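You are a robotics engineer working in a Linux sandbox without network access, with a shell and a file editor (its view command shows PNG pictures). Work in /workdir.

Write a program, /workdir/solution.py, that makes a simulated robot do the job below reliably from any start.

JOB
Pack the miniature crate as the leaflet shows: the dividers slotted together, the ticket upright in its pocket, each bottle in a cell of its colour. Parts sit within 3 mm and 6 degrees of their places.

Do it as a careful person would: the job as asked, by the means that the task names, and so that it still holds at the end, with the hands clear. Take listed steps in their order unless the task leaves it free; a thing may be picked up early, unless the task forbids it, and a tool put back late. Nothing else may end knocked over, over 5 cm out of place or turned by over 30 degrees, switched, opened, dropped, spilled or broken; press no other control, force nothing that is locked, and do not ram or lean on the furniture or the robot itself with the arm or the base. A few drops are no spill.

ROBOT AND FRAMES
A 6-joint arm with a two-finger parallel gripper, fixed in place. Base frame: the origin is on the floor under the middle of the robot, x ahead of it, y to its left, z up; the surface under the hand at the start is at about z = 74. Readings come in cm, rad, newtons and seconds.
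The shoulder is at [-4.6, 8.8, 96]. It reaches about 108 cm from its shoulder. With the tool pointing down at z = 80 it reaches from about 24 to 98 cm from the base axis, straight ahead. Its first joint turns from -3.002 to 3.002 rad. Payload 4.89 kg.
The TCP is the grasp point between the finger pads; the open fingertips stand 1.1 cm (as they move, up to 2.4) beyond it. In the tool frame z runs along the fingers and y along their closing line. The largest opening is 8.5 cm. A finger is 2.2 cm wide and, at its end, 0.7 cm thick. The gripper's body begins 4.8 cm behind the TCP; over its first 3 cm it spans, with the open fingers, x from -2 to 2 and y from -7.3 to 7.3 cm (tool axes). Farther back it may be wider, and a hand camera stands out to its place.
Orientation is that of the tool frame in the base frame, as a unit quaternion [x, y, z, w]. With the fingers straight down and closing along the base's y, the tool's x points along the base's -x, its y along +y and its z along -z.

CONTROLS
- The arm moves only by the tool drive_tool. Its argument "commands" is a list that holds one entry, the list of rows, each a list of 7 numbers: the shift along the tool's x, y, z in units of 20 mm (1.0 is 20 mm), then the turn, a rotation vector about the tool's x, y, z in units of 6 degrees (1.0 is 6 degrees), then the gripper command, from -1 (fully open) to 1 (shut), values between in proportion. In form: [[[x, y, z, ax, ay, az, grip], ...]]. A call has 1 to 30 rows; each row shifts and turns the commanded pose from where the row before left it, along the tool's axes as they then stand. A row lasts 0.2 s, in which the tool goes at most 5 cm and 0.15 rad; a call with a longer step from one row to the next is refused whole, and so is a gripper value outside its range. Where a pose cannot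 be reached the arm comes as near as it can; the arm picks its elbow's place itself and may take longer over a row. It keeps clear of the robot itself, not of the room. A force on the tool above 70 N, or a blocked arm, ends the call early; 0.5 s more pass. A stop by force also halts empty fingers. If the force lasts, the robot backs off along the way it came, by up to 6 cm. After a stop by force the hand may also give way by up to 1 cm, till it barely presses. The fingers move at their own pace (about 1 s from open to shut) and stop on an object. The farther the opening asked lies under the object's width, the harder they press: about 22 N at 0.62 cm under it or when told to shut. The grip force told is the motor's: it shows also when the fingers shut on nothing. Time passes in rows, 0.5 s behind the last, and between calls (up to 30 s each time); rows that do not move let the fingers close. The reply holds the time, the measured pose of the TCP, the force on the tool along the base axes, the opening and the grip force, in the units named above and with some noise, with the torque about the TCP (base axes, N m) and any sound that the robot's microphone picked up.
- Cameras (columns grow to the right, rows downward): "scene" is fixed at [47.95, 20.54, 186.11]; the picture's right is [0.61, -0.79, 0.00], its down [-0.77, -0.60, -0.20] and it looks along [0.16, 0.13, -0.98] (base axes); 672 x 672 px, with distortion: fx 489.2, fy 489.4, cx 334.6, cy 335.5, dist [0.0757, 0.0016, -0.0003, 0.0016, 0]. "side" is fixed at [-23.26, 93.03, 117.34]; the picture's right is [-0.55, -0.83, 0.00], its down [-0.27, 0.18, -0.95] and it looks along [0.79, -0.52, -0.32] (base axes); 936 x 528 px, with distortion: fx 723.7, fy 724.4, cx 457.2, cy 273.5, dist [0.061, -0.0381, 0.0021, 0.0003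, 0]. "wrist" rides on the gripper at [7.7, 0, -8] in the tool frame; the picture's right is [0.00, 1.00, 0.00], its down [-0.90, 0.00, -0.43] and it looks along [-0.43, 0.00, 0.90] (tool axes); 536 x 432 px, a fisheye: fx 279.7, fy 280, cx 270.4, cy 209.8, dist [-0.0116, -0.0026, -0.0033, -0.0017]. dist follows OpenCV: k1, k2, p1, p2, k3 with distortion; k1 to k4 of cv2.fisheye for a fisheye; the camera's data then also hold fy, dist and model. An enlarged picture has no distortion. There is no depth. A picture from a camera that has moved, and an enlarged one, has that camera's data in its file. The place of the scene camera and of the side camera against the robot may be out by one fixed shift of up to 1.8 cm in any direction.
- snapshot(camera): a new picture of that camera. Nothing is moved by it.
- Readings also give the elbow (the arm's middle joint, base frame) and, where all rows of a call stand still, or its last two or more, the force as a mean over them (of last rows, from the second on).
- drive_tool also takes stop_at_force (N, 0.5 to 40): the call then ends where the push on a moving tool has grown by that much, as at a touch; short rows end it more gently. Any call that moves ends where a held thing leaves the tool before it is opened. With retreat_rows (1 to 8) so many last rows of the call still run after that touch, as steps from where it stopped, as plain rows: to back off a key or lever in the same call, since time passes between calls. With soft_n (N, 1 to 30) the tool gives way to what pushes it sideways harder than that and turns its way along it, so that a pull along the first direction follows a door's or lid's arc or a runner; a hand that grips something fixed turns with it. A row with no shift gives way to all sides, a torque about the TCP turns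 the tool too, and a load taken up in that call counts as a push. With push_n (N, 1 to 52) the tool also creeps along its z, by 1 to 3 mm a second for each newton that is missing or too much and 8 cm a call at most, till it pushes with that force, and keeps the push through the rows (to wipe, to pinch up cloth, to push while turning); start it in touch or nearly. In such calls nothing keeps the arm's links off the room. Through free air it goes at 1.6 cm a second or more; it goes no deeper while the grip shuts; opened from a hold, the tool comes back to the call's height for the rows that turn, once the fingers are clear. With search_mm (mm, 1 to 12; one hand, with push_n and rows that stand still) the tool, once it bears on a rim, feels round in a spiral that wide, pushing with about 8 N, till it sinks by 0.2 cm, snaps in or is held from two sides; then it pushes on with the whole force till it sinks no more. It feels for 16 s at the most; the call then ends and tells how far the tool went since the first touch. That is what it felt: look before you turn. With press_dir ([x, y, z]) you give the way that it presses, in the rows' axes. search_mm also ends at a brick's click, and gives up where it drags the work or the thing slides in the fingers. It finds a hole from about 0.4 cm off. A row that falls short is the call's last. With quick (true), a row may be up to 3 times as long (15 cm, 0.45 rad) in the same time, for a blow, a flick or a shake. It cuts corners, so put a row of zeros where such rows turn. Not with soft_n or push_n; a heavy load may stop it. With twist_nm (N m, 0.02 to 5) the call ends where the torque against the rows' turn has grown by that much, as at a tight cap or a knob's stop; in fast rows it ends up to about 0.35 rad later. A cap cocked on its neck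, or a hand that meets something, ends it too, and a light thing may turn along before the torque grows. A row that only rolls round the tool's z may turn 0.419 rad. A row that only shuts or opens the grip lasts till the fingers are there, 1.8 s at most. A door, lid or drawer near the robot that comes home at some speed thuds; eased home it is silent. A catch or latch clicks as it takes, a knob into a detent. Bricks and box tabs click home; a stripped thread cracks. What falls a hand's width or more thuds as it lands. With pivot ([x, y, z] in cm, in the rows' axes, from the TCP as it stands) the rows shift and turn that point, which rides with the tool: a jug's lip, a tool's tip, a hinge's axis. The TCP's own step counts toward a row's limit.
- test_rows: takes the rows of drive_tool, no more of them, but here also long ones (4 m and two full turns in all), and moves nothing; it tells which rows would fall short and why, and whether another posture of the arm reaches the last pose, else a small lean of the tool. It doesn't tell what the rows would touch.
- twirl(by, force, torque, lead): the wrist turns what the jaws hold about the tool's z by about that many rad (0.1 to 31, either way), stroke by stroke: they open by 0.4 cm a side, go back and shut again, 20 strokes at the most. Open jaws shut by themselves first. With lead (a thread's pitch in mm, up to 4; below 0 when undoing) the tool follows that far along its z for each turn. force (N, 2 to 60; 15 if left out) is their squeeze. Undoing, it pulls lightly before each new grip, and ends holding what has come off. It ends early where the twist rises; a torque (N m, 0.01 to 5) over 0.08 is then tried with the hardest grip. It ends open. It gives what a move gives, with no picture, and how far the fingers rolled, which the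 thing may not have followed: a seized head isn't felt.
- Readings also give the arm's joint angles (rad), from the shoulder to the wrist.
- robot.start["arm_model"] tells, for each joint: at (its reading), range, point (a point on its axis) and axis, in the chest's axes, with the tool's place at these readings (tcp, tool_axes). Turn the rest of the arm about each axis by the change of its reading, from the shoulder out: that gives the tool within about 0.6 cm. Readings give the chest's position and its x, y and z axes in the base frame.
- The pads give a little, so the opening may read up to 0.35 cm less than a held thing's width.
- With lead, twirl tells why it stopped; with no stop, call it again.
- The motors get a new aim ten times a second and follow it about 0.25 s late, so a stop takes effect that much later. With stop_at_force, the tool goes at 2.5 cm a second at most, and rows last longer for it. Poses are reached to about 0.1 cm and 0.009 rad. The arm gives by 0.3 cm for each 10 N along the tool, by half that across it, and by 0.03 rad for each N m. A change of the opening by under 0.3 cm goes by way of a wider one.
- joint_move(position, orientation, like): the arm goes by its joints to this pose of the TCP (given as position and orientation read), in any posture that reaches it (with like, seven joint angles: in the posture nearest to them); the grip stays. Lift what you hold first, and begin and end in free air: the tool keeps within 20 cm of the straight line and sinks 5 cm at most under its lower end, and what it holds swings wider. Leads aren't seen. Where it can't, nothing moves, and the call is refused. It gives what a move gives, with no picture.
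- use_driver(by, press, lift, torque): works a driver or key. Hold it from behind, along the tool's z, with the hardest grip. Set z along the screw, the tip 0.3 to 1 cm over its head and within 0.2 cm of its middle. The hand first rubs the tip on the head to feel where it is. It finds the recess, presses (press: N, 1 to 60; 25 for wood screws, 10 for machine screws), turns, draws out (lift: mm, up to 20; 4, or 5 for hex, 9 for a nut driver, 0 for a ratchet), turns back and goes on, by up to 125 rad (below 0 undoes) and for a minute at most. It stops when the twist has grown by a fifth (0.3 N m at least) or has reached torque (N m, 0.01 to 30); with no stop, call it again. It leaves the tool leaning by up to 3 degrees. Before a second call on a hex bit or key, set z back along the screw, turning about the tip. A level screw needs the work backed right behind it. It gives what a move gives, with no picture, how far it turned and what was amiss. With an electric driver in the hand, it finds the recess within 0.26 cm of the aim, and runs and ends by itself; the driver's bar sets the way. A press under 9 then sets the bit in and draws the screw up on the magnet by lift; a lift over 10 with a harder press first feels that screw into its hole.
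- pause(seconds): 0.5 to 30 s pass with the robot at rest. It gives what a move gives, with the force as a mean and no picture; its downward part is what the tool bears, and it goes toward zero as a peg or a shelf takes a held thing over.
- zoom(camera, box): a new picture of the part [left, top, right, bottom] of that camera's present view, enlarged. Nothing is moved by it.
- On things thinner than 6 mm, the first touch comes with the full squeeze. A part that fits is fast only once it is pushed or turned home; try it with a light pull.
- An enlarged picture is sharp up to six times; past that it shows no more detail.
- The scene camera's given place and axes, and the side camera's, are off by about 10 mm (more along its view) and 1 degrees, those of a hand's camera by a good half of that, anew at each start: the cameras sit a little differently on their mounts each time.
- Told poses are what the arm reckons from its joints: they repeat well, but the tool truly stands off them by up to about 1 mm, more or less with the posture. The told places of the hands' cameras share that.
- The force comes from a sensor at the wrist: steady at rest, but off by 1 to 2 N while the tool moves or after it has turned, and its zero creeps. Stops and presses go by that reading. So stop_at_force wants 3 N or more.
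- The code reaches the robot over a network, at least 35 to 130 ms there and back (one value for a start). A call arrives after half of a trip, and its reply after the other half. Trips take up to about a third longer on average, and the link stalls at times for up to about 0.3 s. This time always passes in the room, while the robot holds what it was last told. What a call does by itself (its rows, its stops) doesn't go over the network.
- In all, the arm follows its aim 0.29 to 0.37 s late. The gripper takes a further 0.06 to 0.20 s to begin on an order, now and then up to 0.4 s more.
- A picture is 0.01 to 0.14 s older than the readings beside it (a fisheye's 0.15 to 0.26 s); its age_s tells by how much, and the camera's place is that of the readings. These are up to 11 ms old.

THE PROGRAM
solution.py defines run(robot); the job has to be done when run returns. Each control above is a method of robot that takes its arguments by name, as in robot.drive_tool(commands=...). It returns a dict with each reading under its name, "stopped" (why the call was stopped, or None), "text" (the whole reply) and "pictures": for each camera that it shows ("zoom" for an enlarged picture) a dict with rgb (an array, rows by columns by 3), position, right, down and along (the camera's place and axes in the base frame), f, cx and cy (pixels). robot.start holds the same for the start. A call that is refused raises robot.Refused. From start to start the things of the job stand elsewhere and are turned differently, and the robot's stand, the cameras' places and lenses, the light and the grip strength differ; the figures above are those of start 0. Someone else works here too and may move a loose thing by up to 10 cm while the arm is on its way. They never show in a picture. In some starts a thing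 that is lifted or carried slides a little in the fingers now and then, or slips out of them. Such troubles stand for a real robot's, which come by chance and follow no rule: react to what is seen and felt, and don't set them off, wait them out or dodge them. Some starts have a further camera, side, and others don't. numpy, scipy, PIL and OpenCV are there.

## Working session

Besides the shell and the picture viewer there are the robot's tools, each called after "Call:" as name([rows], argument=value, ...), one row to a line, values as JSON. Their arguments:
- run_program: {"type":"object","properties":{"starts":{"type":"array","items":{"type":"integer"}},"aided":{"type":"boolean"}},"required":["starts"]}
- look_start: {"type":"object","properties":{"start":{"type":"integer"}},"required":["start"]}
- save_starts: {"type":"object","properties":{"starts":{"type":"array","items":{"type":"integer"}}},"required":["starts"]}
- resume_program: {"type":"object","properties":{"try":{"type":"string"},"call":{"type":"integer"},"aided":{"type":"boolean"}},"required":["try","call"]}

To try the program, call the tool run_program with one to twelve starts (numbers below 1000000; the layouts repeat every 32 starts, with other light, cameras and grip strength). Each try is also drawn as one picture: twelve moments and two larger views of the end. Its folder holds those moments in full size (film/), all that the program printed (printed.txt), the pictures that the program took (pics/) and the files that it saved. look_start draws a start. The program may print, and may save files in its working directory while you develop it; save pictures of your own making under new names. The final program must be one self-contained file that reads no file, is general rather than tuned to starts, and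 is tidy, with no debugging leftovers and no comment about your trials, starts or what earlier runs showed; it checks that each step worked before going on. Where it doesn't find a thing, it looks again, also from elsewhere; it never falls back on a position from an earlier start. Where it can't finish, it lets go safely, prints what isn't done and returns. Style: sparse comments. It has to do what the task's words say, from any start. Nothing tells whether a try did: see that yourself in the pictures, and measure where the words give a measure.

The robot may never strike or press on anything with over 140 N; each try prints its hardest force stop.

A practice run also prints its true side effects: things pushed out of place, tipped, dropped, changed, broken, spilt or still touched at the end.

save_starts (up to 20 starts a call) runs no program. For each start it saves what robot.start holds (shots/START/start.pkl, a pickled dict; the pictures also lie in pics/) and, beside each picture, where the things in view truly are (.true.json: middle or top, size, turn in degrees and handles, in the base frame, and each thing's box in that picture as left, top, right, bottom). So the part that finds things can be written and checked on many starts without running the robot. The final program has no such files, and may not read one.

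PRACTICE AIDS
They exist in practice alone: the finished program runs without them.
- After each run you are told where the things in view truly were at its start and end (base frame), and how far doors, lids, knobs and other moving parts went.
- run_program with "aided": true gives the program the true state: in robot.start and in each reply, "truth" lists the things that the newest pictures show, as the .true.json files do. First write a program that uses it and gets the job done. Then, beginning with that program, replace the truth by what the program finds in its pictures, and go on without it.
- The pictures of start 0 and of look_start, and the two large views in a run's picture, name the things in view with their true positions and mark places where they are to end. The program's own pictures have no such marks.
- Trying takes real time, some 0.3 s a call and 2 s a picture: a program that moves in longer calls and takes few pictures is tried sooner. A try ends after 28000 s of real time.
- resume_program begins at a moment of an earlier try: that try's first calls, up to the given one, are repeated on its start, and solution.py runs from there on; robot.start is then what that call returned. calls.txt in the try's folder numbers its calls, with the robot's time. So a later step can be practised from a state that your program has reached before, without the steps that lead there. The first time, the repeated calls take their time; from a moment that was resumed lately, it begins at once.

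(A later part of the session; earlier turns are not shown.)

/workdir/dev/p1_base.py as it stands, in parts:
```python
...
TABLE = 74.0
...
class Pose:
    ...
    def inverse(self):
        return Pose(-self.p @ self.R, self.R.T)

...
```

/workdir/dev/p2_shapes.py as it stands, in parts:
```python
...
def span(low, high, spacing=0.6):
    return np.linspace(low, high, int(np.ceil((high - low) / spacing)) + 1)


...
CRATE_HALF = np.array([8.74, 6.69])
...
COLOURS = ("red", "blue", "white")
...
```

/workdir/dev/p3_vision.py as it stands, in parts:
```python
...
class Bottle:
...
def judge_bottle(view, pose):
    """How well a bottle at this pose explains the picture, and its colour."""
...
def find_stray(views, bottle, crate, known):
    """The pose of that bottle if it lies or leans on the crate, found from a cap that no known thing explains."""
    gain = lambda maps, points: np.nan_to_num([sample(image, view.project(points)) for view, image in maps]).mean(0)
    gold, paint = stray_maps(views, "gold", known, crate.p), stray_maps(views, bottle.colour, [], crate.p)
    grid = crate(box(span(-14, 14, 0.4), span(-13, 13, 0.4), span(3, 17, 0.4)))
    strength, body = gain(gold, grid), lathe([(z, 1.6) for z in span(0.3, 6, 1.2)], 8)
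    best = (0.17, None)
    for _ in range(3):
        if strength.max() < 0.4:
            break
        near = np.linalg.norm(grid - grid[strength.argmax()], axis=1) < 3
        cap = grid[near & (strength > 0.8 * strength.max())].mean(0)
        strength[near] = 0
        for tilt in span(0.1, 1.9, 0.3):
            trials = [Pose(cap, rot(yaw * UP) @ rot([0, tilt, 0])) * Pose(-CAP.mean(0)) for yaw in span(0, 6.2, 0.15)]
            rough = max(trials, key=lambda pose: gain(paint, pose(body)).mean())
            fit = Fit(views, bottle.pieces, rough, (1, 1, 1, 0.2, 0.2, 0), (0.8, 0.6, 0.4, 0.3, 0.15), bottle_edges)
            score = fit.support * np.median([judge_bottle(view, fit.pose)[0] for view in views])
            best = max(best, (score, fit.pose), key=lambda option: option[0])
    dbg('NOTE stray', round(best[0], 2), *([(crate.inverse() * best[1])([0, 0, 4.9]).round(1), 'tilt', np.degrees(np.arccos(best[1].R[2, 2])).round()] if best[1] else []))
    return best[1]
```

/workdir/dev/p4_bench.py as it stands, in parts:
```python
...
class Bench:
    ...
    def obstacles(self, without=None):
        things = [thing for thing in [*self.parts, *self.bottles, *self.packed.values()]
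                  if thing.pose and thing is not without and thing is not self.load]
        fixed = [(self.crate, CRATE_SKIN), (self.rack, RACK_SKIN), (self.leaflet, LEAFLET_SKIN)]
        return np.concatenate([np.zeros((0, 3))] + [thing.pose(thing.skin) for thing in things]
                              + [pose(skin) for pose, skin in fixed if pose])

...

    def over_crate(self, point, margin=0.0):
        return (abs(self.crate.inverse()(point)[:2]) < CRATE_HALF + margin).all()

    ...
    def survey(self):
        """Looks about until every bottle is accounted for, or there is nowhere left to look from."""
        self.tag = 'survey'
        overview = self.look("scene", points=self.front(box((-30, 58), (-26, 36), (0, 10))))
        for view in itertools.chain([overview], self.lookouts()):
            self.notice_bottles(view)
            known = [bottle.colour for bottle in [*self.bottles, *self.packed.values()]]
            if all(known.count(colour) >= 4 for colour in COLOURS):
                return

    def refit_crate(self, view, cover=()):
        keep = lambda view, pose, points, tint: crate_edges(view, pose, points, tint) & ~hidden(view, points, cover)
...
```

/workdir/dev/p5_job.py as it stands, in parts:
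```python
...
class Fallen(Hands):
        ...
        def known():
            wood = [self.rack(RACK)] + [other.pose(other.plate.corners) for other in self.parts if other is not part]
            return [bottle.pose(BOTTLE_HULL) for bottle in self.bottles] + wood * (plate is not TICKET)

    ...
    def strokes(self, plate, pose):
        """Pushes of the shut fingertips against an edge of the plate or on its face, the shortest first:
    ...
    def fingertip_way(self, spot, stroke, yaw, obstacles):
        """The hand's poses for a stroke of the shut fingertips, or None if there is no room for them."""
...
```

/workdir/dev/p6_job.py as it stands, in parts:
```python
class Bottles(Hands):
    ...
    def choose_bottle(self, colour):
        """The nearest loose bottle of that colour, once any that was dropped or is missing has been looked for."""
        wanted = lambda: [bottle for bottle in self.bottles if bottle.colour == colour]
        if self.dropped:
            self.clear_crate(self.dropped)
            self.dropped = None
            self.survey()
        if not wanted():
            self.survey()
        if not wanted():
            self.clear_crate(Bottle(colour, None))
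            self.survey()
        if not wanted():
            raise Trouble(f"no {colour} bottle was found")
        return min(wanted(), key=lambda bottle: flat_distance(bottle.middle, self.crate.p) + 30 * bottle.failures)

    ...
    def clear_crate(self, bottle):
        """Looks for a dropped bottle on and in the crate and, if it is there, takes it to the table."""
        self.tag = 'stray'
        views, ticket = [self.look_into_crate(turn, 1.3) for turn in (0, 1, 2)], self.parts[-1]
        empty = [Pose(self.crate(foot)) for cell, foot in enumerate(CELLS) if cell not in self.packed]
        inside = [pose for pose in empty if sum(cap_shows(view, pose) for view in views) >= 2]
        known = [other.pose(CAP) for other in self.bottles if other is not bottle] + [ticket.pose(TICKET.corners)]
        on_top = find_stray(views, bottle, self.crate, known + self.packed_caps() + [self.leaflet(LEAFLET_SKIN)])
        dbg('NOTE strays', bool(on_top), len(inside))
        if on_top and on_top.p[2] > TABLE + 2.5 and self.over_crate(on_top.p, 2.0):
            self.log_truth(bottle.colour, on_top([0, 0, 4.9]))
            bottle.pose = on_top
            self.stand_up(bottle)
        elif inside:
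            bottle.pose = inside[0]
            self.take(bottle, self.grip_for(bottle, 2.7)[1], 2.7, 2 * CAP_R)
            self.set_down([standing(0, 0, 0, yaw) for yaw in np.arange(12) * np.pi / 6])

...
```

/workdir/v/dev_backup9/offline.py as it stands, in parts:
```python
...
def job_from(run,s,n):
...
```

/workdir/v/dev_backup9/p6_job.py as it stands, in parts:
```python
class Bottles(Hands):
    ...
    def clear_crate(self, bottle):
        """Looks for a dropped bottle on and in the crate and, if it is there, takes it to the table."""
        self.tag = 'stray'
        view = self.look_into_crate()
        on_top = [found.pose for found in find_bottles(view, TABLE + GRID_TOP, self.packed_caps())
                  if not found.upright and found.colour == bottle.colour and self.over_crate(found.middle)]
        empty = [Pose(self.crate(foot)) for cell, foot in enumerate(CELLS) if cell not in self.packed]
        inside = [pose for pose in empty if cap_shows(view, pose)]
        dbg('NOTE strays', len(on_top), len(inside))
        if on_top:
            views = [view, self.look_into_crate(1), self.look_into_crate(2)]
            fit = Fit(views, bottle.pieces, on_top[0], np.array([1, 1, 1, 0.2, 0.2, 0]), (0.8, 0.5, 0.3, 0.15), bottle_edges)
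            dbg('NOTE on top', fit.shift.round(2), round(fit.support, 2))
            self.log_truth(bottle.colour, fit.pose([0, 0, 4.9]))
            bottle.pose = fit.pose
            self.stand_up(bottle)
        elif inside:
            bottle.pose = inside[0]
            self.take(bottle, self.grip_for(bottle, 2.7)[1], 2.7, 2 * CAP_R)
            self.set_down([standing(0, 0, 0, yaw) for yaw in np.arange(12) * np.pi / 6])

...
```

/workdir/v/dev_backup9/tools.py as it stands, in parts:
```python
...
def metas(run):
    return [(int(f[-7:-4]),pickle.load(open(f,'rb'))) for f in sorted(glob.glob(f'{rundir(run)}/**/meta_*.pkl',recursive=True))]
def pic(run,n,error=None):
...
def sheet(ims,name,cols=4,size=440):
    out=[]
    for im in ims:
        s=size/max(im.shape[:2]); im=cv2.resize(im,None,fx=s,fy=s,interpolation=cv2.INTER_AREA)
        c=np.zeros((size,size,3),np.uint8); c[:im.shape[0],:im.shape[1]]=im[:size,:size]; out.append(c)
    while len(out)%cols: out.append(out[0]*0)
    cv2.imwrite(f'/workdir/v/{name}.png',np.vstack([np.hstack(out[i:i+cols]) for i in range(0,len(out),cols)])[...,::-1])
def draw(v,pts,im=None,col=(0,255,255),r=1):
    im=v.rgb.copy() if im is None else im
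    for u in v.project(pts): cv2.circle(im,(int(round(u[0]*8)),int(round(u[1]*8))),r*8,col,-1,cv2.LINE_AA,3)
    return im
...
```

View /workdir/v/stray.png

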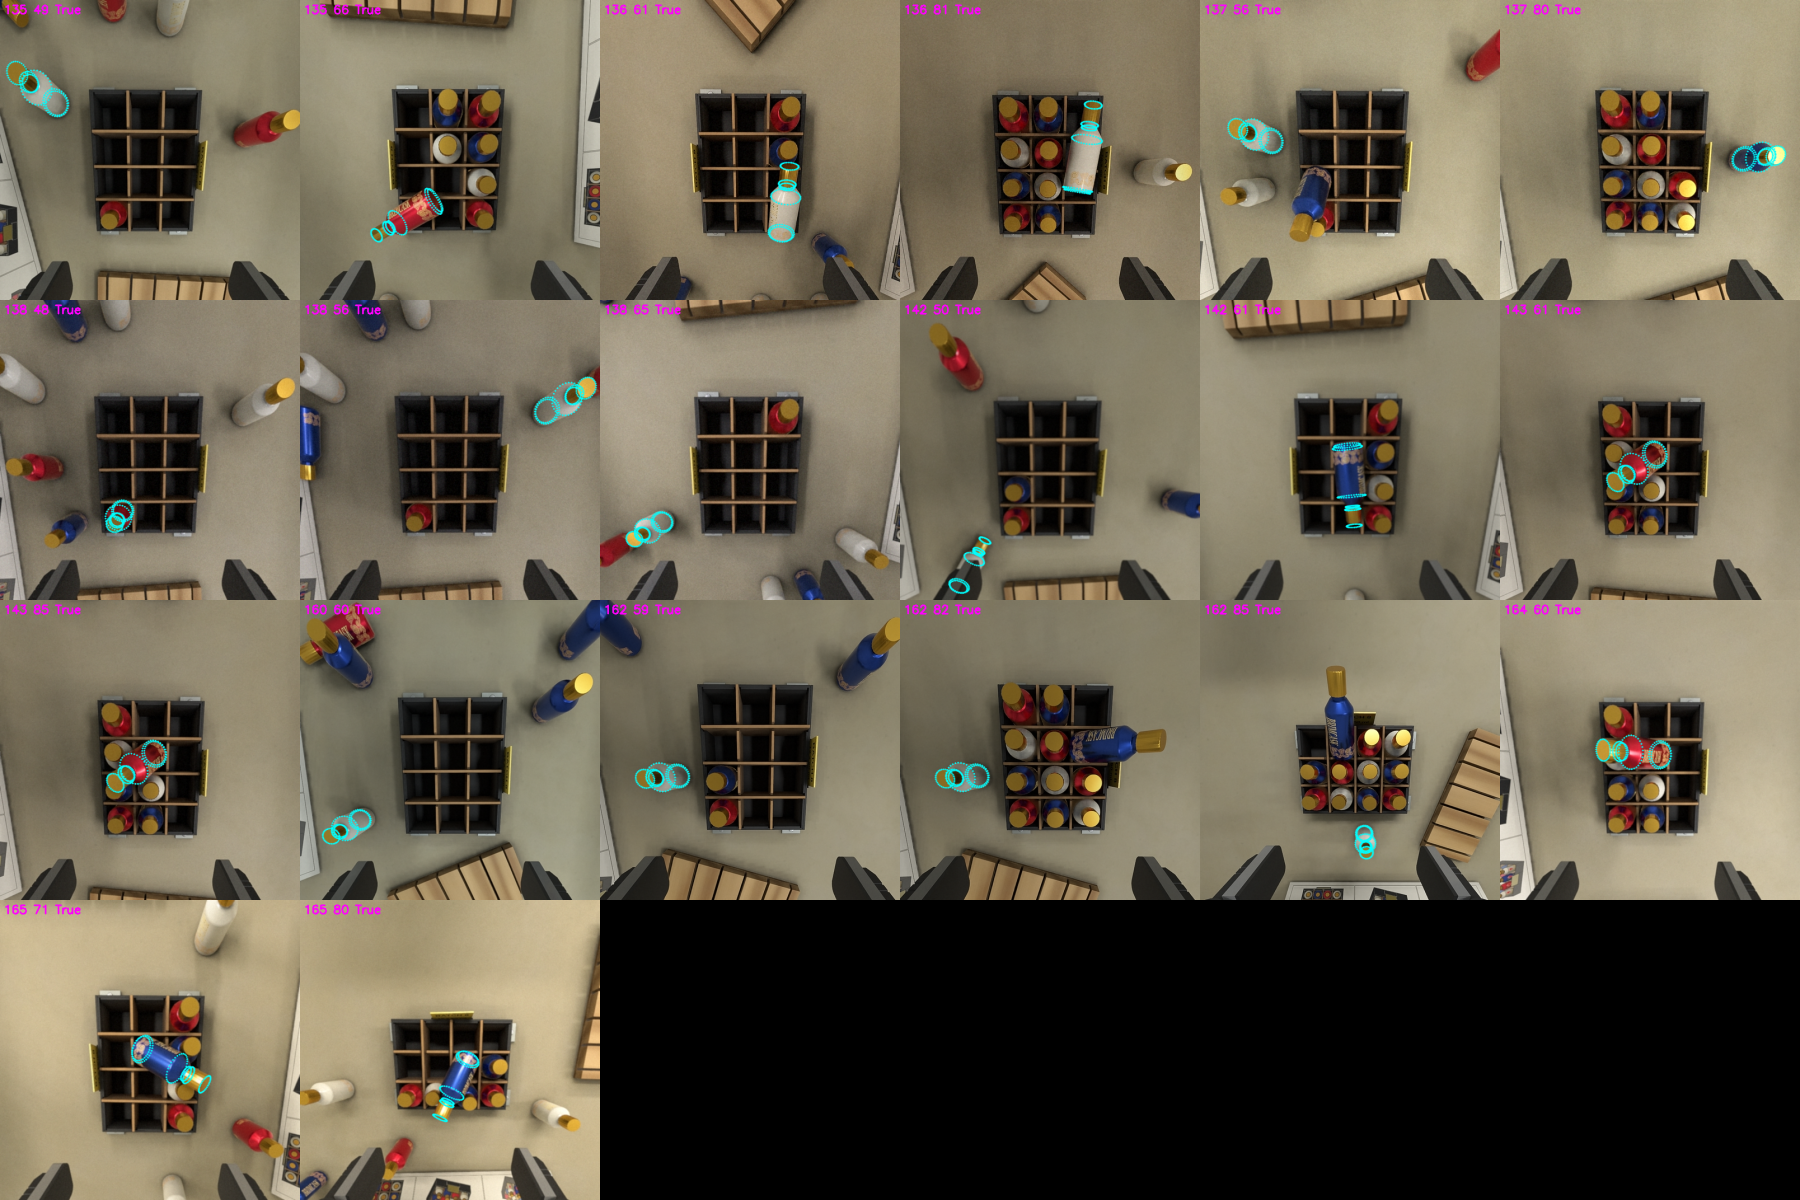

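```bash
cd /workdir/dev; python3 - <<'E'
s=open('p3_vision.py').read()
old='''            score = fit.support * np.median([judge_bottle(view, fit.pose)[0] for view in views])
            best = max(best, (score, fit.pose), key=lambda option: option[0])
'''
new='''            foot = crate.inverse()(fit.pose.p)
            if foot[2] > 2.5 and (abs(foot[:2]) < CRATE_HALF + 2).all():
                score = fit.support * np.median([judge_bottle(view, fit.pose)[0] for view in views])
                best = max(best, (score, fit.pose), key=lambda option: option[0])
'''
assert old in s
open('p3_vision.py','w').write(s.replace(old,new))
s=open('p6_job.py').read()
old="        if on_top and on_top.p[2] > TABLE + 2.5 and self.over_crate(on_top.p, 2.0):\n"
assert old in s
s=s.replace(old,"        if on_top:\n")
old=s[s.index('        if self.dropped:\n            self.clear_crate'):s.index('        if not wanted():\n            raise Trouble')]
s=s.replace(old,'''        if self.dropped or not wanted():
            self.clear_crate(self.dropped or Bottle(colour, None))
            if self.survey():
                self.dropped = None
''')
open('p6_job.py','w').write(s)
s=open('p4_bench.py').read()
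s=s.replace('''"""Looks about until every bottle is accounted for, or there is nowhere left to look from."""''','''"""Looks about until every bottle is accounted for, and tells whether that was so."""''')
old='''            if all(known.count(colour) >= 4 for colour in COLOURS):
                return
'''
assert old in s
s=s.replace(old,'''            if all(known.count(colour) >= 4 for colour in COLOURS):
                return True
        return False
''')
s=s.replace('''    def over_crate(self, point, margin=0.0):
        return (abs(self.crate.inverse()(point)[:2]) < CRATE_HALF + margin).all()''','''    def over_crate(self, point):
        return (abs(self.crate.inverse()(point)[:2]) < CRATE_HALF).all()''')
open('p4_bench.py','w').write(s)
E
grep -n "over_crate" p*.py; python3 t_stray2.py | paste - - -; python3 mkx.py x_inject.py
```

```text
p4_bench.py:229:    def over_crate(self, point):
p4_bench.py:240:            if drawn or self.over_crate(found.middle):
-- 43 135 49 blue []	NOTE stray 0.17	      False 2.7
-- 43 135 66 red [('red', [6.5, -5.6, 7.3], 102)]	NOTE stray 0.36 [ 6.6 -5.7  7.1] tilt 102.0	      True 3.0
-- 43 136 61 white [('whi', [4.1, 4.2, 8.3], 64)]	NOTE stray 0.71 [4.2 4.2 8.2] tilt 65.0	      True 3.0
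-- 43 136 81 white [('whi', [2.3, -4.2, 7.9], 96)]	NOTE stray 0.52 [ 2.4 -4.3  7.8] tilt 97.0	      True 2.9
-- 43 137 56 blue [('blu', [-3.9, 4.6, 9.8], 33)]	NOTE stray 0.53 [-4.1  4.8  9.6] tilt 28.0	      True 2.9
-- 43 137 80 blue []	NOTE stray 0.17	      False 1.9
-- 43 138 48 red []	NOTE stray 0.17	      False 2.8
-- 43 138 56 blue []	NOTE stray 0.17	      False 2.7
-- 43 138 65 blue []	NOTE stray 0.17	      False 1.8
-- 43 140 72 blue []	NOTE stray 0.17	      False 0.2
-- 43 140 81 white []	NOTE stray 0.17	      False 0.2
-- 44 142 50 white []	NOTE stray 0.17	      False 2.7
-- 44 142 61 blue [('blu', [1.4, 0.2, 7.9], 100)]	NOTE stray 0.24 [1.9 0.3 7.9] tilt 88.0	      True 2.8
-- 44 143 61 red [('red', [0.8, 1.4, 9.3], 32)]	NOTE stray 0.56 [0.8 1.4 9.3] tilt 31.0	      True 2.9
-- 44 143 85 red [('red', [0.8, 1.3, 9.2], 32)]	NOTE stray 0.56 [0.8 1.4 9.1] tilt 32.0	      True 2.9
-- 44 160 60 red []	NOTE stray 0.17	      False 2.6
-- 44 160 81 red []	NOTE stray 0.17	      False 0.2
-- 44 161 55 white []	NOTE stray 0.17	      False 0.2
-- 44 161 72 white []	NOTE stray 0.17	      False 0.2
-- 44 162 59 white []	NOTE stray 0.17	      False 2.7
-- 44 162 82 blue []	NOTE stray 0.54 [ 1.9 -6.2  9.2] tilt 47.0	      True 2.8
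-- 44 162 85 blue []	NOTE stray 0.56 [ 1.9 -6.2  9.1] tilt 47.0	      True 2.8
-- 44 164 60 red [('red', [2.2, 1.6, 9.8], 35)]	NOTE stray 0.6 [2.3 1.6 9.8] tilt 34.0	      True 2.9
-- 44 164 74 blue []	NOTE stray 0.17	      False 0.2
-- 44 165 71 blue []	NOTE stray 0.35 [-0.5  2.4  8.8] tilt 54.0	      True 3.0
-- 44 165 80 white []	NOTE stray 0.34 [-0.5  2.6  8.6] tilt 61.0	      True 2.9
```

Call:
run_program(starts=[142,143,162,163,165,135], aided=true)

```text
start 142: the program ran to its end; ended at 1053 s after 549 calls; force stops 0; side effects: none; picture: runs/045_start142/film.png
truly, at the start (base frame, cm): long divider middle [32.1, 83.6, 77.6], turned -42.0 degrees; long divider middle [34.8, 86.6, 77.6], turned -42.0 degrees; short divider middle [24.1, 74.7, 77.6], turned -42.0 degrees; short divider middle [26.8, 77.7, 77.6], turned -42.0 degrees; short divider middle [29.4, 80.7, 77.6], turned -42.0 degrees; batch ticket middle [21.5, 71.8, 77.9], turned -42.0 degrees; round red miniature middle [73.3, 56.1, 78.9], turned 127.0 degrees; round blue miniature middle [61.6, 34.6, 78.9], turned -175.0 degrees; round white miniature middle [58.5, 54.8, 78.9], turned 119.0 degrees; round red miniature middle [41.9, 55.7, 78.9], turned 72.0 degrees; round blue miniature middle [30.4, 54.8, 78.9], turned -159.0 degrees; round white miniature middle [64.7, 51.2, 78.9], turned 74.0 degrees; round red miniature middle [78.7, 47.3, 78.9], turned -103.0 degrees; round blue miniature middle [75.8, 38.8, 78.9], turned 25.0 degrees; round white miniature middle [81.7, 58.9, 78.9], turned -87.0 degrees; round red miniature middle [64.8, 64.3, 78.9], turned -23.0 degrees
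truly, at the end (base frame, cm): long divider middle [46.3, 64.7, 77.4], turned 135.0 degrees; long divider middle [49.2, 67.5, 77.4], turned -45.0 degrees; short divider middle [44.9, 69.0, 77.4], turned -135.0 degrees; short divider middle [50.6, 63.2, 77.4], turned -135.0 degrees; short divider middle [47.8, 66.1, 77.4], turned 45.0 degrees; batch ticket middle [42.9, 61.3, 78.7], turned -47.0 degrees; round red miniature middle [49.2, 64.7, 79.3], turned 141.0 degrees; round blue miniature middle [52.1, 61.6, 79.3], turned -145.0 degrees; round white miniature middle [52.1, 67.5, 79.3], turned -42.0 degrees; round red miniature middle [46.4, 73.4, 79.3], turned 72.0 degrees; round blue miniature middle [43.4, 70.3, 79.3], turned -64.0 degrees; round white miniature middle [46.3, 67.5, 79.3], turned 74.0 degrees; round red miniature middle [43.4, 64.5, 79.3], turned -88.0 degrees; round blue miniature middle [46.2, 61.8, 79.3], turned 10.0 degrees; round white miniature middle [49.2, 58.8, 79.3], turned -72.0 degrees; round red miniature middle [54.9, 64.7, 79.3], turned -23.0 degrees
INJECT long divider 0 0 call 27
Trying again: injected.
INJECT long divider 0 0 call 91
Trying again: injected.
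INJECT white bottle 1.0 0.35 call 324
Trying again: injected.
INJECT blue bottle 0.93 0.35 call 394
Trying again: injected.
The crate is packed.

start 143: the program ran to its end; ended at 800 s after 463 calls; force stops 0; side effects: none; picture: runs/045_start143/film.png
truly, at the start (base frame, cm): long divider middle [26.2, 80.7, 77.6], turned -52.0 degrees; long divider middle [29.3, 83.2, 77.6], turned -52.0 degrees; short divider middle [16.8, 73.3, 77.6], turned -52.0 degrees; short divider middle [19.9, 75.7, 77.6], turned -52.0 degrees; short divider middle [23.0, 78.2, 77.6], turned -52.0 degrees; batch ticket middle [13.7, 70.8, 77.9], turned -52.0 degrees; round red miniature middle [47.7, 68.9, 78.9], turned -163.0 degrees; round blue miniature middle [56.2, 64.4, 78.9], turned 105.0 degrees; round white miniature middle [64.1, 38.0, 78.9], turned 142.0 degrees; round red miniature middle [29.0, 46.4, 78.9], turned 62.0 degrees; round blue miniature middle [64.2, 48.3, 78.9], turned -72.0 degrees; round white miniature middle [75.9, 54.6, 78.9], turned -176.0 degrees; round red miniature middle [89.0, 41.0, 78.9], turned -152.0 degrees; round blue miniature middle [56.4, 40.4, 78.9], turned 131.0 degrees; round white miniature middle [53.8, 46.9, 78.9], turned 170.0 degrees; round red miniature middle [60.7, 24.2, 78.9], turned -99.0 degrees
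truly, at the end (base frame, cm): long divider middle [39.2, 57.6, 77.4], turned -45.0 degrees; long divider middle [42.1, 60.4, 77.4], turned -45.0 degrees; short divider middle [37.8, 61.9, 77.4], turned -135.0 degrees; short divider middle [43.6, 56.1, 77.4], turned -135.0 degrees; short divider middle [40.7, 59.0, 77.4], turned -135.0 degrees; batch ticket middle [35.8, 54.2, 78.7], turned -44.0 degrees; round red miniature middle [39.2, 66.3, 79.3], turned -163.0 degrees; round blue miniature middle [36.4, 63.4, 79.3], turned 60.0 degrees; round white miniature middle [33.5, 60.5, 79.3], turned 172.0 degrees; round red miniature middle [48.0, 57.7, 79.3], turned 62.0 degrees; round blue miniature middle [39.3, 54.7, 79.3], turned -57.0 degrees; round white miniature middle [42.3, 51.7, 79.3], turned 159.0 degrees; round red miniature middle [36.3, 57.5, 79.3], turned -92.0 degrees; round blue miniature middle [45.0, 54.6, 79.3], turned 145.0 degrees; round white miniature middle [45.0, 60.5, 79.3], turned -171.0 degrees; round red miniature middle [42.3, 57.6, 79.3], turned -94.0 degrees
INJECT long divider 0 0 call 32
Trying again: injected.
INJECT short divider 0 0 call 133
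Trying again: injected.
INJECT red bottle 0.93 0.35 call 333
Trying again: injected.
INJECT white bottle 0.0 0.35 call 432
Trying again: injected.
The crate is packed.

start 162: the program ran to its end; ended at 5161 s after 1875 calls; force stops 0; side effects: none; picture: runs/045_start162/film.png
truly, at the start (base frame, cm): long divider middle [33.7, 87.7, 77.6], turned -62.0 degrees; long divider middle [37.3, 89.6, 77.6], turned -62.0 degrees; short divider middle [23.1, 82.1, 77.6], turned -62.0 degrees; short divider middle [26.7, 84.0, 77.6], turned -62.0 degrees; short divider middle [30.2, 85.9, 77.6], turned -62.0 degrees; batch ticket middle [19.7, 80.3, 77.9], turned -62.0 degrees; round red miniature middle [51.3, 28.7, 78.9], turned 7.0 degrees; round blue miniature middle [63.4, 66.9, 78.9], turned 99.0 degrees; round white miniature middle [48.8, 75.2, 78.9], turned 33.0 degrees; round red miniature middle [52.5, 43.5, 78.9], turned 115.0 degrees; round blue miniature middle [39.8, 48.8, 78.9], turned -105.0 degrees; round white miniature middle [77.4, 48.2, 78.9], turned 4.0 degrees; round red miniature middle [64.1, 28.9, 78.9], turned -10.0 degrees; round blue miniature middle [54.4, 58.7, 78.9], turned -86.0 degrees; round white miniature middle [70.4, 52.6, 78.9], turned 62.0 degrees; round red miniature middle [64.7, 57.4, 78.9], turned 124.0 degrees
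truly, at the end (base frame, cm): long divider middle [39.2, 64.7, 77.4], turned -45.0 degrees; long divider middle [42.1, 67.6, 77.4], turned -45.0 degrees; short divider middle [37.8, 69.0, 77.4], turned -135.0 degrees; short divider middle [43.6, 63.3, 77.4], turned -135.0 degrees; short divider middle [40.7, 66.2, 77.4], turned -135.0 degrees; batch ticket middle [19.4, 80.5, 76.3], turned -63.0 degrees; round red miniature middle [51.3, 28.7, 78.9], turned 7.0 degrees; round blue miniature middle [63.4, 66.9, 78.9], turned 99.0 degrees; round white miniature middle [48.8, 75.2, 78.9], turned 33.0 degrees; round red miniature middle [52.5, 43.5, 78.9], turned 115.0 degrees; round blue miniature middle [39.8, 48.8, 78.9], turned -105.0 degrees; round white miniature middle [77.4, 48.2, 78.9], turned 4.0 degrees; round red miniature middle [64.1, 28.9, 78.9], turned -10.0 degrees; round blue miniature middle [54.4, 58.7, 78.9], turned -86.0 degrees; round white miniature middle [70.4, 52.6, 78.9], turned 62.0 degrees; round red miniature middle [64.7, 57.4, 78.9], turned 124.0 degrees
INJECT long divider 0 0 call 43
Trying again: injected.
INJECT ticket 0 0 call 213
Trying again: injected.
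Trying again: the ticket stays out of reach.
Trying again: the fingers missed the fallen ticket.
Trying again: the ticket stays out of reach.
Trying again: it slipped out of the fingers.
Trying again: the ticket stays out of reach.
Trying again: the ticket stays out of reach.
Trying again: the fingers missed the fallen ticket.
Trying again: the ticket stays out of reach.
Trying again: the fingers missed the fallen ticket.
Stopped: too many attempts went wrong.
Not in place: the ticket, the bottle in row 1, place 1, the bottle in row 1, place 2, the bottle in row 1, place 3, the bottle in row 1, place 4, the bottle in row 2, place 1, the bottle in row 2, place 2, the bottle in row 2, place 3, the bottle in row 2, place 4, the bottle in row 3, place 1, the bottle in row 3, place 2, the bottle in row 3, place 3, the bottle in row 3, place 4.

start 163: the program ran to its end; ended at 635 s after 332 calls; force stops 0; side effects: none; picture: runs/045_start163/film.png
truly, at the start (base frame, cm): long divider middle [31.4, 73.6, 77.6], turned -16.0 degrees; long divider middle [32.5, 77.4, 77.6], turned -16.0 degrees; short divider middle [28.1, 62.0, 77.6], turned -16.0 degrees; short divider middle [29.2, 65.9, 77.6], turned -16.0 degrees; short divider middle [30.3, 69.7, 77.6], turned -16.0 degrees; batch ticket middle [27.1, 58.3, 77.9], turned -16.0 degrees; round red miniature middle [75.2, 52.8, 78.9], turned -24.0 degrees; round blue miniature middle [69.7, 61.6, 78.9], turned -65.0 degrees; round white miniature middle [89.7, 34.7, 78.9], turned 139.0 degrees; round red miniature middle [39.3, 45.2, 78.9], turned -92.0 degrees; round blue miniature middle [94.0, 40.2, 78.9], turned 21.0 degrees; round white miniature middle [65.3, 37.8, 78.9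], turned 61.0 degrees; round red miniature middle [54.6, 33.8, 78.9], turned -74.0 degrees; round blue miniature middle [85.0, 31.5, 78.9], turned -123.0 degrees; round white miniature middle [82.8, 50.2, 78.9], turned -103.0 degrees; round red miniature middle [72.7, 40.2, 78.9], turned -2.0 degrees
truly, at the end (base frame, cm): long divider middle [53.4, 50.5, 77.4], turned -45.0 degrees; long divider middle [56.3, 53.4, 77.4], turned -45.0 degrees; short divider middle [51.9, 54.8, 77.4], turned -136.0 degrees; short divider middle [57.7, 49.0, 77.4], turned 44.0 degrees; short divider middle [54.8, 52.0, 77.4], turned 44.0 degrees; batch ticket middle [46.4, 49.6, 77.1], turned -46.0 degrees; round red miniature middle [75.2, 52.8, 78.9], turned -24.0 degrees; round blue miniature middle [69.7, 61.6, 78.9], turned -65.0 degrees; round white miniature middle [89.7, 34.7, 78.9], turned 139.0 degrees; round red miniature middle [39.3, 45.2, 78.9], turned -92.0 degrees; round blue miniature middle [94.0, 40.2, 78.9], turned 21.0 degrees; round white miniature middle [65.3, 37.8, 78.9], turned 61.0 degrees; round red miniature middle [54.6, 33.8, 78.9], turned -74.0 degrees; round blue miniature middle [85.0, 31.5, 78.9], turned -123.0 degrees; round white miniature middle [82.8, 50.2, 78.9], turned -103.0 degrees; round red miniature middle [72.7, 40.2, 78.9], turned -2.0 degrees
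INJECT short divider 0 0 call 160
Trying again: injected.
INJECT ticket 0.8 0 call 239
Trying again: injected.
Trying again: the fallen ticket cannot be taken.
Trying again: the fallen ticket cannot be taken.
Trying again: the fallen ticket cannot be taken.
Trying again: the fallen ticket cannot be taken.
Trying again: the fallen ticket cannot be taken.
Trying again: the fallen ticket cannot be taken.
Trying again: the fallen ticket cannot be taken.
Trying again: the fallen ticket cannot be taken.
Trying again: the fallen ticket cannot be taken.
Stopped: too many attempts went wrong.
Not in place: the ticket, the bottle in row 1, place 1, the bottle in row 1, place 2, the bottle in row 1, place 3, the bottle in row 1, place 4, the bottle in row 2, place 1, the bottle in row 2, place 2, the bottle in row 2, place 3, the bottle in row 2, place 4, the bottle in row 3, place 1, the bottle in row 3, place 2, the bottle in row 3, place 3, the bottle in row 3, place 4.

start 165: the program ran to its end; ended at 844 s after 496 calls; force stops 0; side effects: none; picture: runs/045_start165/film.png
truly, at the start (base frame, cm): long divider middle [29.4, 72.3, 77.6], turned -46.0 degrees; long divider middle [32.3, 75.1, 77.6], turned -46.0 degrees; short divider middle [20.7, 64.0, 77.6], turned -46.0 degrees; short divider middle [23.6, 66.8, 77.6], turned -46.0 degrees; short divider middle [26.5, 69.6, 77.6], turned -46.0 degrees; batch ticket middle [17.9, 61.3, 77.9], turned -46.0 degrees; round red miniature middle [61.2, 40.6, 78.9], turned -146.0 degrees; round blue miniature middle [87.7, 51.9, 78.9], turned -109.0 degrees; round white miniature middle [46.8, 39.2, 78.9], turned 14.0 degrees; round red miniature middle [69.2, 59.8, 78.9], turned 127.0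 degrees; round blue miniature middle [38.3, 32.2, 78.9], turned -25.0 degrees; round white miniature middle [68.5, 44.3, 78.9], turned 5.0 degrees; round red miniature middle [61.8, 67.4, 78.9], turned 178.0 degrees; round blue miniature middle [78.6, 36.9, 78.9], turned -23.0 degrees; round white miniature middle [44.8, 73.1, 78.9], turned -16.0 degrees; round red miniature middle [60.4, 17.5, 78.9], turned -13.0 degrees
truly, at the end (base frame, cm): long divider middle [49.6, 54.0, 77.4], turned -45.0 degrees; long divider middle [52.6, 57.0, 77.4], turned -45.0 degrees; short divider middle [48.3, 58.4, 77.4], turned -135.0 degrees; short divider middle [54.0, 52.6, 77.4], turned -135.0 degrees; short divider middle [51.2, 55.5, 77.4], turned -135.0 degrees; batch ticket middle [46.2, 50.6, 78.7], turned -44.0 degrees; round red miniature middle [58.4, 54.0, 79.3], turned -131.0 degrees; round blue miniature middle [49.6, 51.1, 79.3], turned -70.0 degrees; round white miniature middle [55.5, 56.9, 79.3], turned 29.0 degrees; round red miniature middle [52.6, 54.0, 79.3], turned 130.0 degrees; round blue miniature middle [52.6, 59.8, 79.3], turned -10.0 degrees; round white miniature middle [44.0, 56.8, 79.3], turned 20.0 degrees; round red miniature middle [49.8, 62.8, 79.3], turned 175.0 degrees; round blue miniature middle [46.8, 59.7, 79.3], turned 13.0 degrees; round white miniature middle [49.6, 56.7, 79.3], turned 15.0 degrees; round red miniature middle [46.8, 54.0, 79.3], turned -13.0 degrees
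INJECT short divider 0 0 call 158
Trying again: injected.
INJECT ticket 0 0 call 238
Trying again: injected.
INJECT blue bottle 0.93 0.35 call 340
Trying again: injected.
INJECT blue bottle 0.0 0.0 call 408
Trying again: injected.
The crate is packed.

start 135: the program ran to its end; ended at 950 s after 513 calls; force stops 0; side effects: none; picture: runs/045_start135/film.png
truly, at the start (base frame, cm): long divider middle [30.2, 66.6, 77.6], turned -48.0 degrees; long divider middle [33.2, 69.3, 77.6], turned -48.0 degrees; short divider middle [21.2, 58.6, 77.6], turned -48.0 degrees; short divider middle [24.2, 61.3, 77.6], turned -48.0 degrees; short divider middle [27.2, 64.0, 77.6], turned -48.0 degrees; batch ticket middle [18.3, 56.1, 77.9], turned -48.0 degrees; round red miniature middle [61.3, 37.1, 78.9], turned -168.0 degrees; round blue miniature middle [73.9, 40.4, 78.9], turned 42.0 degrees; round white miniature middle [53.6, 23.9, 78.9], turned -155.0 degrees; round red miniature middle [50.7, 57.1, 78.9], turned 47.0 degrees; round blue miniature middle [51.4, 17.2, 78.9], turned -175.0 degrees; round white miniature middle [55.0, 33.0, 78.9], turned -125.0 degrees; round red miniature middle [88.9, 42.0, 78.9], turned -22.0 degrees; round blue miniature middle [74.8, 22.8, 78.9], turned -46.0 degrees; round white miniature middle [59.2, 51.1, 78.9], turned 40.0 degrees; round red miniature middle [36.9, 34.5, 78.9], turned -41.0 degrees
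truly, at the end (base frame, cm): long divider middle [42.8, 46.9, 77.4], turned -45.0 degrees; long divider middle [45.7, 49.8, 77.4], turned -45.0 degrees; short divider middle [41.4, 51.3, 77.4], turned -135.0 degrees; short divider middle [47.2, 45.5, 77.4], turned -135.0 degrees; short divider middle [44.3, 48.4, 77.4], turned -135.0 degrees; batch ticket middle [39.2, 43.4, 78.7], turned -45.0 degrees; round red miniature middle [39.8, 46.9, 79.3], turned 12.0 degrees; round blue miniature middle [40.0, 52.8, 79.3], turned 27.0 degrees; round white miniature middle [37.1, 49.9, 79.3], turned -140.0 degrees; round red miniature middle [42.9, 55.8, 79.3], turned 47.0 degrees; round blue miniature middle [48.5, 44.0, 79.3], turned -145.0 degrees; round white miniature middle [42.8, 49.8, 79.3], turned -80.0 degrees; round red miniature middle [45.6, 46.8, 79.3], turned 8.0 degrees; round blue miniature middle [42.8, 44.0, 79.3], turned -16.0 degrees; round white miniature middle [48.7, 49.8, 79.3], turned 40.0 degrees; round red miniature middle [51.5, 46.9, 79.3], turned -41.0 degrees
INJECT long divider 0 0 call 44
Trying again: injected.
INJECT ticket 0 0 call 249
Trying again: injected.
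INJECT red bottle 0.93 0.35 call 374
Trying again: injected.
INJECT white bottle 1.0 0.0 call 471
Trying again: injected.
The crate is packed.
```

```bash
cd /workdir; grep -E "^(NOTE|MISHAP|hook plan)" runs/045_start162/log.txt | sed -n '1,70p' | cut -c1-150; echo; grep -E "^(NOTE|MISHAP|hook plan)" runs/045_start163/log.txt | sed -n '1,12p' | cut -c1-150
```

```text
NOTE INJECT long divider 0 0 call 43
MISHAP injected call 44
NOTE found long divider [-0.1 10.1  3.6] slope 90.0 roll -0.0
NOTE INJECT ticket 0 0 call 213
MISHAP injected call 214
NOTE found ticket [-16.4 -14.   -0.2] slope 1.0 roll -0.01
NOTE shove on_face True [ 0.1 -3.2  0. ]
NOTE found ticket [-14.  -15.1  -0.1] slope -0.0 roll 0.0
hook plan rise 45.0 x -1.5999999999999999 lean -0.3 depth 1.6 opening 3.2
hook plan rise 45.0 x -1.5999999999999999 lean 0 depth 1.6 opening 3.2
hook plan rise 38.0 x 0 lean 0 depth 1.6 opening 2.8
hook plan rise 38.0 x 0 lean 0 depth 1.6 opening 2.8
hook plan rise 38.0 x 0 lean 0 depth 1.6 opening 2.8
NOTE pinch; ledge [ -0.  -10.3   2.3] [-24.9  -5.    2.3]
NOTE found ticket [ -0.  -10.2   2.2] slope -0.0 roll -0.0
hook plan rise 45.0 x -1.5999999999999999 lean -0.3 depth 1.6 opening 3.2
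hook plan rise 52.0 x 1.5999999999999999 lean 0 depth 1.6 opening 3.8
hook plan rise 45.0 x -1.5999999999999999 lean 0 depth 1.6 opening 3.2
hook plan rise 38.0 x 0 lean 0 depth 1.6 opening 2.8
hook plan rise 38.0 x 0 lean 0 depth 1.6 opening 2.8
hook plan rise 38.0 x 0 lean 0 depth 1.6 opening 2.8
NOTE pinch; ledge [ -0.  -10.3   2.3] [-24.9  -5.    2.3]
NOTE found ticket [ -0.1 -10.3   2.2] slope -1.0 roll -0.0
hook plan rise 45.0 x -1.5999999999999999 lean -0.3 depth 1.6 opening 3.2
hook plan rise 52.0 x 1.5999999999999999 lean 0 depth 1.6 opening 3.8
hook plan rise 45.0 x -1.5999999999999999 lean 0 depth 1.6 opening 3.2
hook plan rise 38.0 x 0 lean 0 depth 1.6 opening 2.8
hook plan rise 38.0 x 0 lean 0 depth 1.6 opening 2.8
hook plan rise 38.0 x 0 lean 0 depth 1.6 opening 2.8
NOTE pinch; ledge [  0.  -10.3   2.3] [-24.9  -5.    2.3]
NOTE found ticket [ -0.1 -10.3   2.1] slope -1.0 roll -0.0
hook plan rise 45.0 x -1.5999999999999999 lean -0.3 depth 1.6 opening 3.2
hook plan rise 52.0 x 1.5999999999999999 lean 0 depth 1.6 opening 3.8
hook plan rise 45.0 x -1.5999999999999999 lean 0 depth 1.6 opening 3.2
hook plan rise 38.0 x 0 lean 0 depth 1.6 opening 2.8
hook plan rise 38.0 x 0 lean 0 depth 1.6 opening 2.8
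hook plan rise 38.0 x 0 lean 0 depth 1.6 opening 2.8
NOTE pinch; ledge [  0.  -10.3   2.3] [-25.   -5.    2.3]
NOTE found ticket [ -0.3 -10.3   2.2] slope -0.0 roll -0.0
hook plan rise 45.0 x -1.5999999999999999 lean -0.3 depth 1.6 opening 3.2
hook plan rise 52.0 x 1.5999999999999999 lean 0 depth 1.6 opening 3.8
hook plan rise 45.0 x -1.5999999999999999 lean 0 depth 1.6 opening 3.2
hook plan rise 38.0 x 0 lean 0 depth 1.6 opening 2.8
hook plan rise 38.0 x 0 lean 0 depth 1.6 opening 2.8
hook plan rise 38.0 x 0 lean 0 depth 1.6 opening 2.8
NOTE pinch; ledge [  0.  -10.3   2.3] [-24.9  -5.    2.3]
NOTE found ticket [ -0.  -10.4   2.2] slope -0.0 roll -0.0
hook plan rise 45.0 x -1.5999999999999999 lean -0.3 depth 1.6 opening 3.2
hook plan rise 52.0 x 1.5999999999999999 lean 0 depth 1.6 opening 3.8
hook plan rise 45.0 x -1.5999999999999999 lean 0 depth 1.6 opening 3.2
hook plan rise 38.0 x 0 lean 0 depth 1.6 opening 2.8
hook plan rise 38.0 x 0 lean 0 depth 1.6 opening 2.8
hook plan rise 38.0 x 0 lean 0 depth 1.6 opening 2.8
NOTE pinch; ledge [  0.  -10.3   2.3] [-24.9  -5.    2.3]
NOTE found ticket [ -0.1 -10.3   2.1] slope -0.0 roll -0.0
hook plan rise 45.0 x -1.5999999999999999 lean -0.3 depth 1.6 opening 3.2
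hook plan rise 52.0 x 1.5999999999999999 lean 0 depth 1.6 opening 3.8
hook plan rise 45.0 x -1.5999999999999999 lean 0 depth 1.6 opening 3.2
hook plan rise 38.0 x 0 lean 0 depth 1.6 opening 2.8
hook plan rise 38.0 x 0 lean 0 depth 1.6 opening 2.8
hook plan rise 38.0 x 0 lean 0 depth 1.6 opening 2.8
NOTE pinch; ledge [  0.  -10.3   2.3] [-25.   -5.    2.3]
NOTE found ticket [ -0.2 -10.3   2.2] slope -0.0 roll -0.0
hook plan rise 45.0 x -1.5999999999999999 lean -0.3 depth 1.6 opening 3.2
hook plan rise 52.0 x 1.5999999999999999 lean 0 depth 1.6 opening 3.8
hook plan rise 45.0 x -1.5999999999999999 lean 0 depth 1.6 opening 3.2
hook plan rise 38.0 x 0 lean 0 depth 1.6 opening 2.8
hook plan rise 38.0 x 0 lean 0 depth 1.6 opening 2.8
hook plan rise 38.0 x 0 lean 0 depth 1.6 opening 2.8
NOTE pinch; ledge [  0.  -10.3   2.3] [-24.9  -5.    2.3]

NOTE INJECT short divider 0 0 call 160
MISHAP injected call 161
NOTE found short divider [-0.  -3.   2.3] slope 0.0 roll -0.0
hook plan rise 38.0 x 0 lean 0 depth 1.6 opening 2.8
hook plan rise 38.0 x 0 lean 0 depth 1.6 opening 2.8
hook plan rise 45.0 x 0 lean 0 depth 1.6 opening 3.2
hook plan rise 38.0 x 0 lean 0 depth 1.6 opening 2.8
hook plan rise 38.0 x 0 lean 0 depth 1.6 opening 2.8
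hook plan rise 38.0 x 0 lean 0 depth 1.6 opening 2.8
hook plan rise 38.0 x 0 lean 0 depth 1.6 opening 2.8
hook plan rise 38.0 x 0 lean 0 depth 1.6 opening 2.8
hook plan rise 38.0 x 0 lean 0 depth 1.6 opening 2.8
```

```bash
cd /workdir/dev; grep -E "^(NOTE|MISHAP)" ../runs/045_start163/log.txt | tail -4; cat > t_163.py <<'E'
from offline import *
import sys
run,s=int(sys.argv[1]),int(sys.argv[2])
ms=[(n,m) for n,m in metas((run,s)) if m['tag']=='fallen']
n=ms[-1][0]
job=job_from(run,s,n); part=job.parts[-1]; plate=part.plate
print(n,'pose in crate',(job.crate.inverse()*part.pose).p.round(2),(job.crate.inverse()*part.pose).R.round(2))
print((job.crate.inverse()*part.pose)(plate.corners).round(1)[::2])
obst=job.obstacles(part); pose=part.pose
local = pose.inverse()(obst) - plate.middle - [0, 1, 0]
bulk = [plate.length / 2 + 0.2, 0.65, plate.height / 2 + 0.2]
in_the_way = lambda shift: (abs(local - shift @ pose.R) < bulk).all(1).sum()
for spot,stroke,on_face,end in job.strokes(plate,pose):
    print(job.crate.inverse()(spot).round(1),(stroke@job.crate.R).round(1),on_face,max(in_the_way(sh*stroke) for sh in span(0,1,.1)),in_the_way(0*stroke),bool(job.fingertip_way(spot,stroke,pose.yaw,obst)))
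vs=[pic((run,s),k) for k,_ in ms[-4:]]
sheet([draw(v,pose(plate.skin)) for v in vs],f'f{run}',4,400)
E
python3 t_163.py 45 163; python3 t_163.py 44 163; python3 -c "
import cv2,numpy as np
cv2.imwrite('/workdir/v/f.png',np.vstack([cv2.imread('/workdir/v/f45.png'),cv2.imread('/workdir/v/f44.png')]))"
```

```text
NOTE found ticket [ 21.  -12.3   3.2] slope 70.0 roll -0.0
MISHAP the fallen ticket cannot be taken call 320
NOTE found ticket [ 21.  -12.3   3.2] slope 70.0 roll -0.0
MISHAP the fallen ticket cannot be taken call 330
84 pose in crate [-4.18 -6.53  6.27] [[-1.   -0.   -0.  ]
 [ 0.   -0.94  0.34]
 [-0.    0.34  0.94]]
[[-1.4 -6.4  6.2]
 [-1.4 -6.6  6.3]
 [-7.  -6.4  6.2]
 [-7.  -6.6  6.3]
 [-1.4 -8.7  0. ]
 [-7.  -8.7  0. ]]
[-8.9 -7.9  1.6] [ 2.7 -0.   0. ] False 0 0 False
[ 0.5 -8.   1.6] [-2.7  0.   0. ] False 0 0 False
[-8.9 -7.9  1.6] [ 4. -0.  0.] False 0 0 False
[ 0.5 -8.   1.6] [-4.  0.  0.] False 0 0 False
[-8.9 -7.9  1.6] [ 5. -0.  0.] False 0 0 False
[ 0.5 -8.   1.6] [-5.  0.  0.] False 0 0 False
[-8.9 -7.9  1.6] [ 6.1 -0.   0. ] False 0 0 False
[ 0.5 -8.   1.6] [-6.1  0.   0. ] False 0 0 False
[-8.9 -7.9  1.6] [ 8.7 -0.   0. ] False 0 0 False
[ 0.5 -8.   1.6] [-8.7  0.   0. ] False 0 0 False
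[-8.9 -7.9  1.6] [12.7 -0.   0. ] False 0 0 False
[ 0.5 -8.   1.6] [-12.7   0.    0. ] False 0 0 False
[-8.9 -7.9  1.6] [16.7 -0.   0. ] False 0 0 False
[ 0.5 -8.   1.6] [-16.7   0.    0. ] False 16 0 False
84 pose in crate [ 5.3  -7.9   2.67] [[-0.   -0.    1.  ]
 [ 0.36 -0.93  0.  ]
 [ 0.93  0.36  0.  ]]
[[ 5.3 -8.8  0. ]
 [ 5.3 -9.   0.1]
 [ 5.3 -6.8  5.3]
 [ 5.3 -7.   5.3]
 [-1.3 -8.8  0. ]
 [-1.3 -6.8  5.2]]
[ 7.2 -8.2  1.2] [-2.7 -0.   0. ] False 0 0 False
[-3.2 -8.2  1.2] [2.7 0.  0. ] False 0 0 False
[ 7.2 -8.2  1.2] [-4. -0.  0.] False 0 0 False
[-3.2 -8.2  1.2] [4. 0. 0.] False 0 0 False
[ 7.2 -8.2  1.2] [-5. -0.  0.] False 0 0 False
[-3.2 -8.2  1.2] [5. 0. 0.] False 0 0 False
[ 7.2 -8.2  1.2] [-6.1 -0.   0. ] False 0 0 False
[-3.2 -8.2  1.2] [6.1 0.  0. ] False 0 0 False
[ 7.2 -8.2  1.2] [-8.7 -0.   0. ] False 0 0 False
[-3.2 -8.2  1.2] [8.7 0.  0. ] False 0 0 False
[ 7.2 -8.2  1.2] [-12.7  -0.    0. ] False 0 0 False
[-3.2 -8.2  1.2] [12.7  0.   0. ] False 0 0 False
[ 7.2 -8.2  1.2] [-16.7  -0.    0. ] False 0 0 False
[-3.2 -8.2  1.2] [16.7  0.   0. ] False 0 0 False
```

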